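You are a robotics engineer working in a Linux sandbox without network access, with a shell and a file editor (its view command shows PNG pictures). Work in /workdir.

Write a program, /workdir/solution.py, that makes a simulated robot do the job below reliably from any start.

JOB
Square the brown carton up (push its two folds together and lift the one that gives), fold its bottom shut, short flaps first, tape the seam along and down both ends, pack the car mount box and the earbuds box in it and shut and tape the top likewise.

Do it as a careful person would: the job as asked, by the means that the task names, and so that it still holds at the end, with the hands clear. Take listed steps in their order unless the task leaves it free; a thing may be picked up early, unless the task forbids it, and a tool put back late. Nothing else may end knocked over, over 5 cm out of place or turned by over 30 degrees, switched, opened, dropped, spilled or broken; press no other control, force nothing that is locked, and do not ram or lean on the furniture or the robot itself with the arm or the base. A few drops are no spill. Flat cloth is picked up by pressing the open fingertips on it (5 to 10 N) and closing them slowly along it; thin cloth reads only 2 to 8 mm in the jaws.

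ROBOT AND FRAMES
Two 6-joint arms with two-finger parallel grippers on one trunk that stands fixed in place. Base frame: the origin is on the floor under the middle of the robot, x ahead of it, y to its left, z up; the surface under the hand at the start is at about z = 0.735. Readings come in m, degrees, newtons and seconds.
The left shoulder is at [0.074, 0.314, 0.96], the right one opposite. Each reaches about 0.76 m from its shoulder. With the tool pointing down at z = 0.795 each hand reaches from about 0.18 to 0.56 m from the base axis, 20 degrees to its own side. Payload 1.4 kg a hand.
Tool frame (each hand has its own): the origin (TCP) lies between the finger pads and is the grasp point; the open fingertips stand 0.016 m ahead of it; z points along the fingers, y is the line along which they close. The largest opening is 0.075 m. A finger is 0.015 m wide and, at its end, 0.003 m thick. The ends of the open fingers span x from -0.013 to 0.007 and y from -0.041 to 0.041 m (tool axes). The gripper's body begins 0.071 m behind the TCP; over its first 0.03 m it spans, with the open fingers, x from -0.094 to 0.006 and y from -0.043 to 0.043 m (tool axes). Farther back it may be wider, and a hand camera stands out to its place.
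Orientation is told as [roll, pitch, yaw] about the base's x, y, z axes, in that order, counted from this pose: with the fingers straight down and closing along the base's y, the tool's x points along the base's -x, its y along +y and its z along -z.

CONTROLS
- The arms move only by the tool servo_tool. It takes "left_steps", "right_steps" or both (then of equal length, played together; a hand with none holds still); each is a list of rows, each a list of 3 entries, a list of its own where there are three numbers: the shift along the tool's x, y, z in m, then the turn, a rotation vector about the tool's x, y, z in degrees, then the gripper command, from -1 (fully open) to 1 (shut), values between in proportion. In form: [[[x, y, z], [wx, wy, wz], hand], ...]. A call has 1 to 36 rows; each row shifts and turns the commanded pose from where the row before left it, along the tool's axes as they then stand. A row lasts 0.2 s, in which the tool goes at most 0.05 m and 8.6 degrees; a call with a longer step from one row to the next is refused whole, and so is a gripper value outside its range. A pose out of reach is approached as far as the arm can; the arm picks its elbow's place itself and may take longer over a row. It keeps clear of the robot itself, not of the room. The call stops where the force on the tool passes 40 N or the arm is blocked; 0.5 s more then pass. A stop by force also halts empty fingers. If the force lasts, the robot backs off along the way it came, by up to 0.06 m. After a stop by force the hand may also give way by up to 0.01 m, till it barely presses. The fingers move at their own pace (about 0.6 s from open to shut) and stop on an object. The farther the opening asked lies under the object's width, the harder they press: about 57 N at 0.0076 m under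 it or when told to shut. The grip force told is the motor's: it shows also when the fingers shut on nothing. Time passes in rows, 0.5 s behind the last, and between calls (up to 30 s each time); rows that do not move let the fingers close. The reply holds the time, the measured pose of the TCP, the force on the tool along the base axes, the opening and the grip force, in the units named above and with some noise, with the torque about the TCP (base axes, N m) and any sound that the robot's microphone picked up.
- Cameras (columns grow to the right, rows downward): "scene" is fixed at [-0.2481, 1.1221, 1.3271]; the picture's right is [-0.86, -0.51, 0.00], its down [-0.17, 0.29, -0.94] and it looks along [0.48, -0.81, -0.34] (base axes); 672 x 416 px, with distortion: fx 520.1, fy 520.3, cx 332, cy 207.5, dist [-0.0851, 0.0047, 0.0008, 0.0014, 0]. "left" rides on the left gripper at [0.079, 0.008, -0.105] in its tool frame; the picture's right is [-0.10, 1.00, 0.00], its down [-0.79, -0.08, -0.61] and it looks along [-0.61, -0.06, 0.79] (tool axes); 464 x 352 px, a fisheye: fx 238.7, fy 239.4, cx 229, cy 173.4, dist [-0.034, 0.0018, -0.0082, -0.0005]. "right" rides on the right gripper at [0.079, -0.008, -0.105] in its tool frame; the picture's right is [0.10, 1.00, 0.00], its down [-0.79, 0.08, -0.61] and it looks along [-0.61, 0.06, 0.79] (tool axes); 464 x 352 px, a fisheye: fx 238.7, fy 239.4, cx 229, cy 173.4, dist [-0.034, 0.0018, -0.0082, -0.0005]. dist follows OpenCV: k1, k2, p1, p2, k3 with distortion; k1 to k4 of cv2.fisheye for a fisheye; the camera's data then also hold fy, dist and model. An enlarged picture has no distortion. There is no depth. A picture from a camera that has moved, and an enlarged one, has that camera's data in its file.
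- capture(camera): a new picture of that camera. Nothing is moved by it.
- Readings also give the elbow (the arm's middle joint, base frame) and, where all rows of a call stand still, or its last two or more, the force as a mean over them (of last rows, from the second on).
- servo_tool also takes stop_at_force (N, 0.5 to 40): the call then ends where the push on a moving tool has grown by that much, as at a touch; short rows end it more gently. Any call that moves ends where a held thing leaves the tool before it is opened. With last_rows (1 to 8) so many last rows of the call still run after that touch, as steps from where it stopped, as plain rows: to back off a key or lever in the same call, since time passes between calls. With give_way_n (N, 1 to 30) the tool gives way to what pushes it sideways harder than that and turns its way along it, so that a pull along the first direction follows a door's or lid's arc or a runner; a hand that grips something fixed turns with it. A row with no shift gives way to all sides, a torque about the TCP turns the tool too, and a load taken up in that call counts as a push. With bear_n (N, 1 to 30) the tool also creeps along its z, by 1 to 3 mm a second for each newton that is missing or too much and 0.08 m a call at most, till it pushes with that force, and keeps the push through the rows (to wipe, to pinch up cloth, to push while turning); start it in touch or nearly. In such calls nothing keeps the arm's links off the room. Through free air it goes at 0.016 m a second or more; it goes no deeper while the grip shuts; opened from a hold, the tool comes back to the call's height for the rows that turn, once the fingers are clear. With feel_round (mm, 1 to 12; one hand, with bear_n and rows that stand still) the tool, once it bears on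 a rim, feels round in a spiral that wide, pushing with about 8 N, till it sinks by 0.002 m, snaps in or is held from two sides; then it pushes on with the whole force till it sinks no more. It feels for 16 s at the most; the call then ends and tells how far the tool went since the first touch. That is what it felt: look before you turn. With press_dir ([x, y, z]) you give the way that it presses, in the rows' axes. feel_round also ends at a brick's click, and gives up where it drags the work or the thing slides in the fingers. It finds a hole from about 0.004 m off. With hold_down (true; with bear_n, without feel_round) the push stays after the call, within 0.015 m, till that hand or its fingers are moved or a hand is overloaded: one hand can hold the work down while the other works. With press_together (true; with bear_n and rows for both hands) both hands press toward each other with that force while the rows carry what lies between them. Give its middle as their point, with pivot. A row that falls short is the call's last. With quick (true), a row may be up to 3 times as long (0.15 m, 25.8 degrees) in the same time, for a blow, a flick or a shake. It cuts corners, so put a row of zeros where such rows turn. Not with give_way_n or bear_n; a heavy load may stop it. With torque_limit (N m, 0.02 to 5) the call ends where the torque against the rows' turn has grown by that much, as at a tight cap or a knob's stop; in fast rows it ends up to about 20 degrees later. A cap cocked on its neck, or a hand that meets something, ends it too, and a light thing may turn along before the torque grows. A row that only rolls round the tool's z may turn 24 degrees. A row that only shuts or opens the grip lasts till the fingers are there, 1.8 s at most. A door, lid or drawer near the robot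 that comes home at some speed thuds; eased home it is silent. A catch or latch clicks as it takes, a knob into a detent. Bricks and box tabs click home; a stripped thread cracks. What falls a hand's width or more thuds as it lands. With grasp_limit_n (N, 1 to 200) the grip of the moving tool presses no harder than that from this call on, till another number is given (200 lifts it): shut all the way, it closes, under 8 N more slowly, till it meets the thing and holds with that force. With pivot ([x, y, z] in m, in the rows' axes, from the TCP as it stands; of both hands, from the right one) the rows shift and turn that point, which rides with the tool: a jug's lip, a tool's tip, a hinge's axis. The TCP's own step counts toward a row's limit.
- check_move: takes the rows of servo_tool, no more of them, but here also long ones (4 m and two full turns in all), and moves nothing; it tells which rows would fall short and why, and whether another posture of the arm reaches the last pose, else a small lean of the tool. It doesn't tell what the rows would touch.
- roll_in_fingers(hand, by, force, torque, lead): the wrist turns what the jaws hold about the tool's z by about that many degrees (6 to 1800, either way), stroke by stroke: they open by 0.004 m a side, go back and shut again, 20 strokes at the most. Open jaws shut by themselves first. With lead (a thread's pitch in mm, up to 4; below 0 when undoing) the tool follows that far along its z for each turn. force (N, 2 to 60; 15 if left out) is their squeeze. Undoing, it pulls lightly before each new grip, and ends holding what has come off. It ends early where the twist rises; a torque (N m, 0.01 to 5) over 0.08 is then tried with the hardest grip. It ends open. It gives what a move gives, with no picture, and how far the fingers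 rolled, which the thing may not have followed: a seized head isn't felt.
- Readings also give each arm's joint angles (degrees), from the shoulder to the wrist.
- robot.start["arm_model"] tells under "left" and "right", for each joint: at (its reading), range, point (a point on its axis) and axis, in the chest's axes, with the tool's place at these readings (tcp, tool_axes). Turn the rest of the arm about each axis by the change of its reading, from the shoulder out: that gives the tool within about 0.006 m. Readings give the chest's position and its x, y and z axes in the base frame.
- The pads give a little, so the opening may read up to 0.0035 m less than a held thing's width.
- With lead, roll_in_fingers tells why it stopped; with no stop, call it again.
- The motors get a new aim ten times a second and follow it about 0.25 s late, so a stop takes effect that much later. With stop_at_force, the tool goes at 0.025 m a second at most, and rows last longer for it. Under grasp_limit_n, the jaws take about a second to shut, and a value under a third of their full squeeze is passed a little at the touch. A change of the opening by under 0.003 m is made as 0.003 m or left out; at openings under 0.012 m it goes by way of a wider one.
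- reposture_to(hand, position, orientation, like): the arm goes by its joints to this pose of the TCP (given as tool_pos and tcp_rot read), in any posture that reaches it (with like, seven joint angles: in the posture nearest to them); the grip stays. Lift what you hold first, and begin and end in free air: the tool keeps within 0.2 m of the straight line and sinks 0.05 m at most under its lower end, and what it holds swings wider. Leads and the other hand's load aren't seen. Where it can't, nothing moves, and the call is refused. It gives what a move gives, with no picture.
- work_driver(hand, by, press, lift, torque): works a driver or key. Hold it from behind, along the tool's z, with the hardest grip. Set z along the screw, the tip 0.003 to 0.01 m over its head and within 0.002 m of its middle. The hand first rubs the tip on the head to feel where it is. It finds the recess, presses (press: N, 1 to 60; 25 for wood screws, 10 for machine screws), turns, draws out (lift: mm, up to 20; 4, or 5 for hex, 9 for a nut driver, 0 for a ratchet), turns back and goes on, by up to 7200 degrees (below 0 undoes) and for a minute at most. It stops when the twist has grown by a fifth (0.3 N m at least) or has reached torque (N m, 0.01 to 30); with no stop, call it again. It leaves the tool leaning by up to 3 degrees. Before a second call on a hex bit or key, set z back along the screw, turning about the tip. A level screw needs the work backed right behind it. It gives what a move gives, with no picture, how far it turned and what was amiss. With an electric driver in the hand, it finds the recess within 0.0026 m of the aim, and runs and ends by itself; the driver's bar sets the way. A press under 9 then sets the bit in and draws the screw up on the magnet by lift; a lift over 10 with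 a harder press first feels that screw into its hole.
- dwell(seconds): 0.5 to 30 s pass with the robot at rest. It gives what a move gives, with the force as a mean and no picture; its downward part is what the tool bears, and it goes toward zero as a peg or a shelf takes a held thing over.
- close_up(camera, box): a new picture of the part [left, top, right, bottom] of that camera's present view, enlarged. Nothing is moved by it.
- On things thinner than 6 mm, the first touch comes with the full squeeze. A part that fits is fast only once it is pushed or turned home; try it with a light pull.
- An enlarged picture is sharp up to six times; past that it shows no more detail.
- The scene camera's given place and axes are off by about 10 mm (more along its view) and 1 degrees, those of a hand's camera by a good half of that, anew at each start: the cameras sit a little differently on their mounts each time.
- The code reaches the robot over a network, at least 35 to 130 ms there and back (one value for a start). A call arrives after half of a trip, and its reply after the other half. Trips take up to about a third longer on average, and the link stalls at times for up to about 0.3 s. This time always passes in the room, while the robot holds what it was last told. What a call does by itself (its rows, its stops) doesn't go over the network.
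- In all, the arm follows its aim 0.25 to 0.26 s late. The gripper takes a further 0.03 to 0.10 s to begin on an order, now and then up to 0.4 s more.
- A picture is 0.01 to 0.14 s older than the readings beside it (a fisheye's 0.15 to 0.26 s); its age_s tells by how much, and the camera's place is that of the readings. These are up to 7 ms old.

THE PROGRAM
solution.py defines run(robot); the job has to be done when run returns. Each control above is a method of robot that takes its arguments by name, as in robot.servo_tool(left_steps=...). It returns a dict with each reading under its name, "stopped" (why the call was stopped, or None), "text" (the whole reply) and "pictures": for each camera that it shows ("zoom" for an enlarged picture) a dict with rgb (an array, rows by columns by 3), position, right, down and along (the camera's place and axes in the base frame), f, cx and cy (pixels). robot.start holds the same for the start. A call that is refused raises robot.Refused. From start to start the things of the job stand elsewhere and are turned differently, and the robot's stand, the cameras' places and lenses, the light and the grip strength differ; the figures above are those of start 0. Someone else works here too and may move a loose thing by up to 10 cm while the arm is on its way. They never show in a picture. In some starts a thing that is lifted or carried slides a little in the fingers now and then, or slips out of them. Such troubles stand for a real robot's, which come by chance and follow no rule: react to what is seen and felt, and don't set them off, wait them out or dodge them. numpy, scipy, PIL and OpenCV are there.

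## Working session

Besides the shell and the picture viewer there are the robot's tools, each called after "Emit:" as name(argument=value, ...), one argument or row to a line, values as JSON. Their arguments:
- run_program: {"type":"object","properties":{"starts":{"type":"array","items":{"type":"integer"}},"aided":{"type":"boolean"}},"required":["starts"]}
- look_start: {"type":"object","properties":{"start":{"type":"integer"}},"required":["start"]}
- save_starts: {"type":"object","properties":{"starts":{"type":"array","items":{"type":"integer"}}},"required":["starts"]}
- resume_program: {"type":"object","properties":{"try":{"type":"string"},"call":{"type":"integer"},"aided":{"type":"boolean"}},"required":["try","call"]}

Start 0 reads:
time_s: 0.0
left_tool_pos: [0.2773, 0.5748, 0.9569]
left_tcp_rot: [1.7, 0.1, 0.3]
left_wrist_force: [0.3, 0.1, 0.1]
left_torque: [0.01, -0.02, 0.01]
left_opening: 0.0751
left_finger_force: 0.1
left_joint angles: [-45.9, 22.8, 0.0, 82.4, 73.6, 91.3, -45.6]
left_elbow: [0.145, 0.388, 1.2031]
right_tool_pos: [0.2887, -0.4207, 0.9529]
right_tcp_rot: [-1.1, 0.6, -0.5]
right_wrist_force: [0.2, -0.4, 0.1]
right_torque: [-0.01, 0.01, -0.01]
right_opening: 0.0751
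right_finger_force: 0.0
right_joint angles: [-23.3, 6.2, 0.0, 104.3, 69.6, 91.2, -22.8]
right_elbow: [0.1049, -0.3188, 1.222]
chest position: [-0.0001, -0.0002, 0.9601]
chest axes: [[1.0, 0.0, 0.0], [0.0, 1.0, 0.0], [0.0, 0.0, 1.0]]
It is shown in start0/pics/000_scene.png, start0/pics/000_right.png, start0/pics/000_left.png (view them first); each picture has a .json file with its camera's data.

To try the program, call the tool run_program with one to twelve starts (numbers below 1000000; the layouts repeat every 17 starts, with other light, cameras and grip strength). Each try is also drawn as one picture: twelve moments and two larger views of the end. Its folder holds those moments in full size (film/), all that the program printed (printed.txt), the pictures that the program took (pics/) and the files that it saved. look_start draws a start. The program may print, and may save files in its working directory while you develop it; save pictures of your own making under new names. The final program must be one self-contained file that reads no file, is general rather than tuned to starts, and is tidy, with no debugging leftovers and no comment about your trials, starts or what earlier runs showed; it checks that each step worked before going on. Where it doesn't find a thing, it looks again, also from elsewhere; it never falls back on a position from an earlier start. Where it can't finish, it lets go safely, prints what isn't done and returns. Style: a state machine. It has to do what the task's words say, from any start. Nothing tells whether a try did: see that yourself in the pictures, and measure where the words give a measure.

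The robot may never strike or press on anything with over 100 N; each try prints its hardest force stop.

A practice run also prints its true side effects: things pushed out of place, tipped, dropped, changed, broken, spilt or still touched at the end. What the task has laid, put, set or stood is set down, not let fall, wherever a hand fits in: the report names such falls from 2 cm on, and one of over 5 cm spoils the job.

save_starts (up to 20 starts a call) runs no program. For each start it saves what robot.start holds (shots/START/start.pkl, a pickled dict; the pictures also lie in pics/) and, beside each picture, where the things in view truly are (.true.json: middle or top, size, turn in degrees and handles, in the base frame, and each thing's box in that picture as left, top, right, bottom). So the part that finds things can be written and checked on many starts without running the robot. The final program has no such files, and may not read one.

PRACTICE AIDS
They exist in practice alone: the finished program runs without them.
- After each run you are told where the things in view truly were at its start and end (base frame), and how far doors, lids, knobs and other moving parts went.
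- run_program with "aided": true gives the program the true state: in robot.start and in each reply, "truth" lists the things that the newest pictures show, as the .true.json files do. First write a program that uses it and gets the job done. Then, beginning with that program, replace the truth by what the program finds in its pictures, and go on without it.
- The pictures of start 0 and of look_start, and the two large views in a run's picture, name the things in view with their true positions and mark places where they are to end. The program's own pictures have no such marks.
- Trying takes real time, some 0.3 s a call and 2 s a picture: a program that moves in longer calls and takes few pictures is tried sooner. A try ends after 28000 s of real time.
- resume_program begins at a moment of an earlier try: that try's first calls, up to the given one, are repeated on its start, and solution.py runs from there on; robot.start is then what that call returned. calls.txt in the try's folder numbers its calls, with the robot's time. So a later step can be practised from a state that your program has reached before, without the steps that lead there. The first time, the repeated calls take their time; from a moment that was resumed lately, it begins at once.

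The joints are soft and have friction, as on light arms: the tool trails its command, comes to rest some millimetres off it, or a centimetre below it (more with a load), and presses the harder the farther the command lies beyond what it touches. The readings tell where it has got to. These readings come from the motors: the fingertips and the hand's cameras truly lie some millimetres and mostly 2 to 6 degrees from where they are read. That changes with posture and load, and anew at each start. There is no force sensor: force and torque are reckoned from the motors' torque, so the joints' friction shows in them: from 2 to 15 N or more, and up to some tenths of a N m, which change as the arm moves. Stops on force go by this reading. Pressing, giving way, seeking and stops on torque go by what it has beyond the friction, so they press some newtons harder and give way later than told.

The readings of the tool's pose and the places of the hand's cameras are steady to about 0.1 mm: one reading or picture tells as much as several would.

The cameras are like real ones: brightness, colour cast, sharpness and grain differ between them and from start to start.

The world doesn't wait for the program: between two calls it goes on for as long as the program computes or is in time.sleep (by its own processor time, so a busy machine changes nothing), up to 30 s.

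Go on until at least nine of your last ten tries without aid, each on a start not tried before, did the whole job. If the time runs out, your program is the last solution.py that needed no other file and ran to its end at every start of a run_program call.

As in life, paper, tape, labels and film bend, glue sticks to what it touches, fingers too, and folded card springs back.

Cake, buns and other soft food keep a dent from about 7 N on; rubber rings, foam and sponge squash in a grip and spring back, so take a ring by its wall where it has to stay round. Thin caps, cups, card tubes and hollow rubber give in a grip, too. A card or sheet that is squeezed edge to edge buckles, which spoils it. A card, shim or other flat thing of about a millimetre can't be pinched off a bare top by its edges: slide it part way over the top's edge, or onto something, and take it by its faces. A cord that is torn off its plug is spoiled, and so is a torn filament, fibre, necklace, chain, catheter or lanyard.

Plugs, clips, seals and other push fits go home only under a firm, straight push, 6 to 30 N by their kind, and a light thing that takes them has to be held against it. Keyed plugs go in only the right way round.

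```bash
cd /workdir && ls -laR . | head -50 && cat start0/pics/*.json && nproc && free -g && python3 -V
```

```text
.:
total 16
drwxr-xr-x  4 agent agent 4096 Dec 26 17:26 .
drwxr-xr-x 22 root  root  4096 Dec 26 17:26 ..
drwxr-xr-x  2 agent agent 4096 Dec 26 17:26 pics
drwxr-xr-x  3 agent agent 4096 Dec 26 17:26 start0

./pics:
total 8
drwxr-xr-x 2 agent agent 4096 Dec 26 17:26 .
drwxr-xr-x 4 agent agent 4096 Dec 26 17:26 ..

./start0:
total 12
drwxr-xr-x 3 agent agent 4096 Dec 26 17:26 .
drwxr-xr-x 4 agent agent 4096 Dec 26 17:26 ..
drwxr-xr-x 2 agent agent 4096 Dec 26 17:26 pics

./start0/pics:
total 928
drwxr-xr-x 2 agent agent   4096 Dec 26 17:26 .
drwxr-xr-x 3 agent agent   4096 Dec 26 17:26 ..
-rw-r--r-- 1 agent agent    276 Jan  1  1970 000_left.json
-rw-r--r-- 1 agent agent 248489 Jan  1  1970 000_left.png
-rw-r--r-- 1 agent agent    275 Jan  1  1970 000_right.json
-rw-r--r-- 1 agent agent 269961 Jan  1  1970 000_right.png
-rw-r--r-- 1 agent agent    277 Jan  1  1970 000_scene.json
-rw-r--r-- 1 agent agent 409257 Jan  1  1970 000_scene.png
{"position": [0.1973, 0.5791, 1.0621], "right": [0.0931, 0.9953, 0.0288], "down": [0.7886, -0.0915, 0.6081], "along": [0.6079, -0.0339, -0.7933], "f": 238.7, "cx": 229.0, "cy": 173.4, "fy": 239.4, "dist": [-0.034, 0.0018, -0.0082, -0.0005], "model": "fisheye", "age_s": 0.241}{"position": [0.2113, -0.4258, 1.0594], "right": [-0.0884, 0.9959, -0.0184], "down": [0.794, 0.0817, 0.6024], "along": [0.6014, 0.0387, -0.798], "f": 238.7, "cx": 229.0, "cy": 173.4, "fy": 239.4, "dist": [-0.034, 0.0018, -0.0082, -0.0005], "model": "fisheye", "age_s": 0.229}{"position": [-0.2481, 1.1221, 1.3271], "right": [-0.858, -0.5136, 0.0], "down": [-0.1735, 0.2898, -0.9412], "along": [0.4834, -0.8076, -0.3378], "f": 520.1, "cx": 332.0, "cy": 207.5, "fy":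 520.3, "dist": [-0.0851, 0.0047, 0.0008, 0.0014, 0], "model": "radial", "age_s": 0.078}2
               total        used        free      shared  buff/cache   available
Mem:               3           0           3           0           0           3
Swap:              0           0           0
Python 3.13.15
```

View /workdir/start0/pics/000_scene.png

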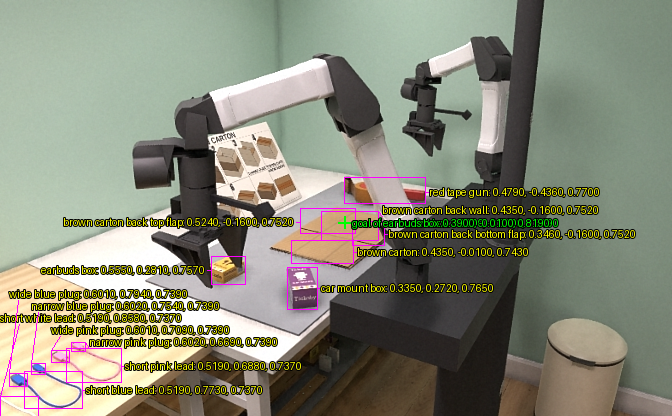

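View /workdir/start0/pics/000_left.png

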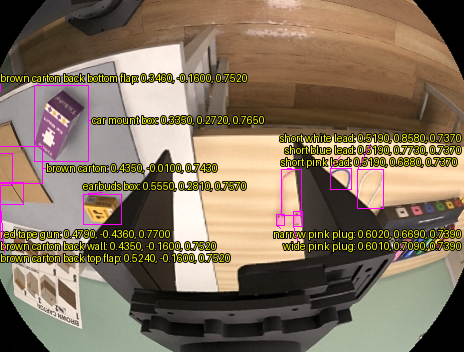

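View /workdir/start0/pics/000_right.png

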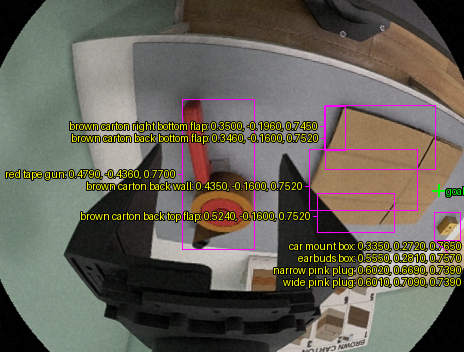

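Emit:
save_starts(
  starts=[0,1,2,3,4,5,6,7,8,9,10,11,12,13,14,15,16],
)

```text
shots/0: start.pkl, pics/000_scene.true.json, pics/000_right.true.json, pics/000_left.true.json
shots/1: start.pkl, pics/000_scene.true.json, pics/000_right.true.json, pics/000_left.true.json
shots/2: start.pkl, pics/000_scene.true.json, pics/000_right.true.json, pics/000_left.true.json
shots/3: start.pkl, pics/000_scene.true.json, pics/000_right.true.json, pics/000_left.true.json
shots/4: start.pkl, pics/000_scene.true.json, pics/000_right.true.json, pics/000_left.true.json
shots/5: start.pkl, pics/000_scene.true.json, pics/000_right.true.json, pics/000_left.true.json
shots/6: start.pkl, pics/000_scene.true.json, pics/000_right.true.json, pics/000_left.true.json
shots/7: start.pkl, pics/000_scene.true.json, pics/000_right.true.json, pics/000_left.true.json
shots/8: start.pkl, pics/000_scene.true.json, pics/000_right.true.json, pics/000_left.true.json
shots/9: start.pkl, pics/000_scene.true.json, pics/000_right.true.json, pics/000_left.true.json
shots/10: start.pkl, pics/000_scene.true.json, pics/000_right.true.json, pics/000_left.true.json
shots/11: start.pkl, pics/000_scene.true.json, pics/000_right.true.json, pics/000_left.true.json
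shots/12: start.pkl, pics/000_scene.true.json, pics/000_right.true.json, pics/000_left.true.json
shots/13: start.pkl, pics/000_scene.true.json, pics/000_right.true.json, pics/000_left.true.json
shots/14: start.pkl, pics/000_scene.true.json, pics/000_right.true.json, pics/000_left.true.json
shots/15: start.pkl, pics/000_scene.true.json, pics/000_right.true.json, pics/000_left.true.json
shots/16: start.pkl, pics/000_scene.true.json, pics/000_right.true.json, pics/000_left.true.json
```

```bash
cd /workdir && ls -R shots/0 && cat shots/0/pics/000_scene.true.json && echo && cat shots/0/pics/000_right.true.json && echo && python3 -c "
import pickle
d=pickle.load(open('shots/0/start.pkl','rb'))
for k,v in d.items():
    if k=='pictures':
        for c,p in v.items():
            print(c,{kk:(vv if kk!='rgb' else vv.shape) for kk,vv in p.items()})
    else: print(k,':',v)
"; pip list 2>/dev/null
```

```text
shots/0:
pics
start.pkl

shots/0/pics:
000_left.json
000_left.png
000_left.true.json
000_right.json
000_right.png
000_right.true.json
000_scene.json
000_scene.png
000_scene.true.json
{"time_s": 0.0, "things": [{"name": "brown carton", "centre": [0.435, -0.01, 0.743], "size": [0.22, 0.101, 0.004], "yaw": -90.0, "tilt": 0, "foot_top_z": [0.741, 0.744], "box": [291, 240, 353, 263]}, {"name": "car mount box", "centre": [0.335, 0.272, 0.765], "size": [0.055, 0.105, 0.048], "yaw": -138.0, "tilt": 0, "foot_top_z": [0.741, 0.789], "box": [287, 267, 317, 309]}, {"name": "brown carton inside", "top": [0.39, -0.01, 0.819], "size": [0.208, 0.138], "yaw": -90.0}, {"name": "earbuds box", "centre": [0.555, 0.281, 0.757], "size": [0.054, 0.075, 0.032], "yaw": 176.0, "tilt": 0, "foot_top_z": [0.741, 0.773], "box": [211, 256, 245, 284]}, {"name": "red tape gun", "centre": [0.479, -0.436, 0.77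], "size": [0.307, 0.125, 0.058], "yaw": 10.0, "tilt": 0, "foot_top_z": [0.741, 0.799], "handles": [[0.39, -0.47, 0.77]], "box": [344, 177, 425, 203]}, {"name": "brown carton right bottom flap", "centre": [0.35, -0.196, 0.745], "handles": [[0.32, -0.172, 0.745]], "moves": "turns", "axis": [0.0, 1.0, -0.03], "pivot": [0.388, -0.195, 0.745], "now": -0.0, "shut_open": [90.0, 0.0]}, {"name": "brown carton back bottom flap", "centre": [0.346, -0.16, 0.752], "handles": [[0.316, -0.196, 0.752]], "moves": "turns", "axis": [0.0, -1.0, 0.0], "pivot": [0.384, -0.16, 0.752], "now": 0.0, "shut_open": [90.0, 0.0], "box": [352, 221, 384, 245]}, {"name": "short pink lead", "centre": [0.519, 0.688, 0.737], "corners": [[0.472, 0.705, 0.737], [0.477, 0.666, 0.737], [0.584, 0.669, 0.739], [0.58, 0.709, 0.739]], "top_z": 0.739, "box": [66, 348, 121, 382]}, {"name": "brown carton back wall", "centre": [0.435, -0.16, 0.752], "moves": "turns", "axis": [-1.0, 0.0, 0.0], "pivot": [0.435, -0.27, 0.75], "now": 178.0, "shut_open": [90.0, 0.0], "box": [321, 211, 378, 240]}, {"name": "short blue lead", "centre": [0.519, 0.773, 0.737], "corners": [[0.472, 0.79, 0.737], [0.477, 0.751, 0.737], [0.584, 0.754, 0.739], [0.58, 0.794, 0.739]], "top_z": 0.739, "box": [24, 371, 82, 408]}, {"name": "narrow pink plug", "centre": [0.602, 0.669, 0.739], "size": [0.012, 0.008, 0.038], "yaw": -90.0, "tilt": 90, "foot_top_z": [0.735, 0.743], "box": [71, 342, 85, 351]}, {"name": "brown carton back top flap", "centre": [0.524, -0.16, 0.752], "handles": [[0.553, -0.16, 0.752]], "moves": "turns", "axis": [0.0, 1.0, 0.0], "pivot": [0.485, -0.16, 0.752], "now": 0.0, "shut_open": [90.0, 0.0], "box": [300, 208, 355, 233]}, {"name": "wide pink plug", "centre": [0.601, 0.709, 0.739], "size": [0.016, 0.008, 0.045], "yaw": -90.0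, "tilt": 90, "foot_top_z": [0.735, 0.743], "box": [51, 350, 69, 362]}, {"name": "short white lead", "centre": [0.519, 0.858, 0.737], "corners": [[0.472, 0.874, 0.737], [0.472, 0.838, 0.737], [0.584, 0.839, 0.739], [0.58, 0.879, 0.739]], "top_z": 0.739, "box": [0, 396, 38, 421]}, {"name": "narrow blue plug", "centre": [0.602, 0.754, 0.739], "size": [0.012, 0.008, 0.038], "yaw": -90.0, "tilt": 90, "foot_top_z": [0.735, 0.743], "box": [31, 363, 45, 374]}, {"name": "wide blue plug", "centre": [0.601, 0.794, 0.739], "size": [0.016, 0.008, 0.045], "yaw": -90.0, "tilt": 90, "foot_top_z": [0.735, 0.743], "box": [9, 373, 27, 386]}]}
{"time_s": 0.0, "things": [{"name": "brown carton", "centre": [0.435, -0.01, 0.743], "size": [0.22, 0.101, 0.004], "yaw": -90.0, "tilt": 0, "foot_top_z": [0.741, 0.744]}, {"name": "car mount box", "centre": [0.335, 0.272, 0.765], "size": [0.055, 0.105, 0.048], "yaw": -138.0, "tilt": 0, "foot_top_z": [0.741, 0.789], "box": [469, 158, 483, 196]}, {"name": "brown carton inside", "top": [0.39, -0.01, 0.819], "size": [0.208, 0.138], "yaw": -90.0}, {"name": "earbuds box", "centre": [0.555, 0.281, 0.757], "size": [0.054, 0.075, 0.032], "yaw": 176.0, "tilt": 0, "foot_top_z": [0.741, 0.773], "box": [434, 212, 460, 240]}, {"name": "red tape gun", "centre": [0.479, -0.436, 0.77], "size": [0.307, 0.125, 0.058], "yaw": 10.0, "tilt": 0, "foot_top_z": [0.741, 0.799], "handles": [[0.39, -0.47, 0.77]], "box": [182, 99, 254, 249]}, {"name": "brown carton right bottom flap", "centre": [0.35, -0.196, 0.745], "handles": [[0.32, -0.172, 0.745]], "moves": "turns", "axis": [0.0, 1.0, -0.03], "pivot": [0.388, -0.195, 0.745], "now": -0.0, "shut_open": [90.0, 0.0], "box": [324, 106, 345, 150]}, {"name": "brown carton back bottom flap", "centre": [0.346, -0.16, 0.752], "handles":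 [[0.316, -0.196, 0.752]], "moves": "turns", "axis": [0.0, -1.0, 0.0], "pivot": [0.384, -0.16, 0.752], "now": 0.0, "shut_open": [90.0, 0.0], "box": [325, 105, 435, 169]}, {"name": "short pink lead", "centre": [0.519, 0.688, 0.737], "corners": [[0.472, 0.705, 0.737], [0.477, 0.666, 0.737], [0.584, 0.669, 0.739], [0.58, 0.709, 0.739]], "top_z": 0.739}, {"name": "brown carton back wall", "centre": [0.435, -0.16, 0.752], "moves": "turns", "axis": [-1.0, 0.0, 0.0], "pivot": [0.435, -0.27, 0.75], "now": 178.0, "shut_open": [90.0, 0.0], "box": [309, 149, 417, 210]}, {"name": "short blue lead", "centre": [0.519, 0.773, 0.737], "corners": [[0.472, 0.79, 0.737], [0.477, 0.751, 0.737], [0.584, 0.754, 0.739], [0.58, 0.794, 0.739]], "top_z": 0.739}, {"name": "narrow pink plug", "centre": [0.602, 0.669, 0.739], "size": [0.012, 0.008, 0.038], "yaw": -90.0, "tilt": 90, "foot_top_z": [0.735, 0.743], "box": [473, 224, 478, 231]}, {"name": "brown carton back top flap", "centre": [0.524, -0.16, 0.752], "handles": [[0.553, -0.16, 0.752]], "moves": "turns", "axis": [0.0, 1.0, 0.0], "pivot": [0.485, -0.16, 0.752], "now": 0.0, "shut_open": [90.0, 0.0], "box": [317, 193, 394, 232]}, {"name": "wide pink plug", "centre": [0.601, 0.709, 0.739], "size": [0.016, 0.008, 0.045], "yaw": -90.0, "tilt": 90, "foot_top_z": [0.735, 0.743], "box": [475, 224, 480, 232]}, {"name": "short white lead", "centre": [0.519, 0.858, 0.737], "corners": [[0.472, 0.874, 0.737], [0.472, 0.838, 0.737], [0.584, 0.839, 0.739], [0.58, 0.879, 0.739]], "top_z": 0.739}, {"name": "narrow blue plug", "centre": [0.602, 0.754, 0.739], "size": [0.012, 0.008, 0.038], "yaw": -90.0, "tilt": 90, "foot_top_z": [0.735, 0.743]}, {"name": "wide blue plug", "centre": [0.601, 0.794, 0.739], "size": [0.016, 0.008, 0.045], "yaw": -90.0, "tilt": 90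, "foot_top_z": [0.735, 0.743]}]}
stopped : None
text : time_s: 0.0
left_tool_pos: [0.2773, 0.5748, 0.9569]
left_tcp_rot: [1.7, 0.1, 0.3]
left_wrist_force: [0.3, 0.1, 0.1]
left_torque: [0.01, -0.02, 0.01]
left_opening: 0.0751
left_finger_force: 0.1
left_joint angles: [-45.9, 22.8, 0.0, 82.4, 73.6, 91.3, -45.6]
left_elbow: [0.145, 0.388, 1.2031]
right_tool_pos: [0.2887, -0.4207, 0.9529]
right_tcp_rot: [-1.1, 0.6, -0.5]
right_wrist_force: [0.2, -0.4, 0.1]
right_torque: [-0.01, 0.01, -0.01]
right_opening: 0.0751
right_finger_force: 0.0
right_joint angles: [-23.3, 6.2, 0.0, 104.3, 69.6, 91.2, -22.8]
right_elbow: [0.1049, -0.3188, 1.222]
chest position: [-0.0001, -0.0002, 0.9601]
chest axes: [[1.0, 0.0, 0.0], [0.0, 1.0, 0.0], [0.0, 0.0, 1.0]]
time_s : 0.0
left_tool_pos : [0.2773, 0.5748, 0.9569]
left_tcp_rot : [1.7, 0.1, 0.3]
left_wrist_force : [0.3, 0.1, 0.1]
left_torque : [0.01, -0.02, 0.01]
left_opening : 0.0751
left_finger_force : 0.1
left_joint angles : [-45.9, 22.8, 0.0, 82.4, 73.6, 91.3, -45.6]
left_elbow : [0.145, 0.388, 1.2031]
right_tool_pos : [0.2887, -0.4207, 0.9529]
right_tcp_rot : [-1.1, 0.6, -0.5]
right_wrist_force : [0.2, -0.4, 0.1]
right_torque : [-0.01, 0.01, -0.01]
right_opening : 0.0751
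right_finger_force : 0.0
right_joint angles : [-23.3, 6.2, 0.0, 104.3, 69.6, 91.2, -22.8]
right_elbow : [0.1049, -0.3188, 1.222]
chest position : [-0.0001, -0.0002, 0.9601]
chest axes : [[1.0, 0.0, 0.0], [0.0, 1.0, 0.0], [0.0, 0.0, 1.0]]
scene {'position': array([-0.2481,  1.1221,  1.3271]), 'right': array([-0.858 , -0.5136,  0.    ]), 'down': array([-0.1735,  0.2898, -0.9412]), 'along': array([ 0.4834, -0.8076, -0.3378]), 'f': 520.1, 'cx': 332.0, 'cy': 207.5, 'fy': 520.3, 'dist': array([-0.0851,  0.0047,  0.0008,  0.0014,  0.    ]), 'model': 'radial', 'age_s': 0.078, 'rgb': (416, 672, 3)}
right {'position': array([ 0.2113, -0.4258,  1.0594]), 'right': array([-0.0884,  0.9959, -0.0184]), 'down': array([0.794 , 0.0817, 0.6024]), 'along': array([ 0.6014,  0.0387, -0.798 ]), 'f': 238.7, 'cx': 229.0, 'cy': 173.4, 'fy': 239.4, 'dist': array([-0.034 ,  0.0018, -0.0082, -0.0005]), 'model': 'fisheye', 'age_s': 0.229, 'rgb': (352, 464, 3)}
left {'position': array([0.1973, 0.5791, 1.0621]), 'right': array([0.0931, 0.9953, 0.0288]), 'down': array([ 0.7886, -0.0915,  0.6081]), 'along': array([ 0.6079, -0.0339, -0.7933]), 'f': 238.7, 'cx': 229.0, 'cy': 173.4, 'fy': 239.4, 'dist': array([-0.034 ,  0.0018, -0.0082, -0.0005]), 'model': 'fisheye', 'age_s': 0.241, 'rgb': (352, 464, 3)}
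arm_model : {'left': {'at': [-45.9, 22.8, 0.0, 82.42, 73.63, 91.27, -45.62], 'range': [[-148.0, 173.0], [-88.0, 118.0], [0.0, 0.0], [2.0, 175.0], [-88.0, 88.0], [2.0, 178.0], [-118.0, 118.0]], 'point': [[0.06, 0.3, -0.0409], [0.0739, 0.3143, 0.0], [0.0739, 0.3143, 0.0], [0.1451, 0.3878, 0.2434], [0.3206, 0.5689, 0.2369], [0.3491, 0.5983, 0.1637], [0.3216, 0.571, 0.1277]], 'axis': [[0.0, 0.0, -1.0], [-0.7181, 0.6959, 0.0], [0.0, 0.0, 0.0], [-0.7181, 0.6959, 0.0], [-0.7181, 0.6959, 0.0], [0.6958, 0.718, 0.0201], [0.002, -0.0299, 0.9996]], 'slides': [False, False, False, False, False, False, False], 'tcp': [0.2773, 0.5747, -0.0032], 'tool_axes': [[-1.0, -0.005, 0.0018], [-0.005, 0.9995, 0.0299], [-0.002, 0.0299, -0.9996]]}, 'right': {'at': [-23.27, 6.22, 0.0, 104.28, 69.62, 91.23, -22.77], 'range': [[-148.0, 173.0], [-88.0, 118.0], [0.0, 0.0], [2.0, 175.0], [-88.0, 88.0], [2.0, 178.0], [-118.0, 118.0]], 'point': [[0.06, -0.3, -0.0409], [0.0784, -0.3079, 0.0], [0.0784, -0.3079, 0.0], [0.1047, -0.3192, 0.2624], [0.3348, -0.4181, 0.2328], [0.3709, -0.4337, 0.1588], [0.3342, -0.4188, 0.1235]], 'axis': [[0.0, 0.0, 1.0], [0.395, 0.9187, 0.0], [0.0, 0.0, 0.0], [0.395, 0.9187, 0.0], [0.395, 0.9187, 0.0], [-0.9187, 0.395, 0.0022], [-0.0105, -0.0188, -0.9998]], 'slides': [False, False, False, False, False, False, False], 'tcp': [0.2889, -0.4208, -0.007], 'tool_axes': [[-0.9999, 0.0088, 0.0103], [0.0086, 0.9998, -0.0189], [-0.0105, -0.0188, -0.9998]]}}
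```

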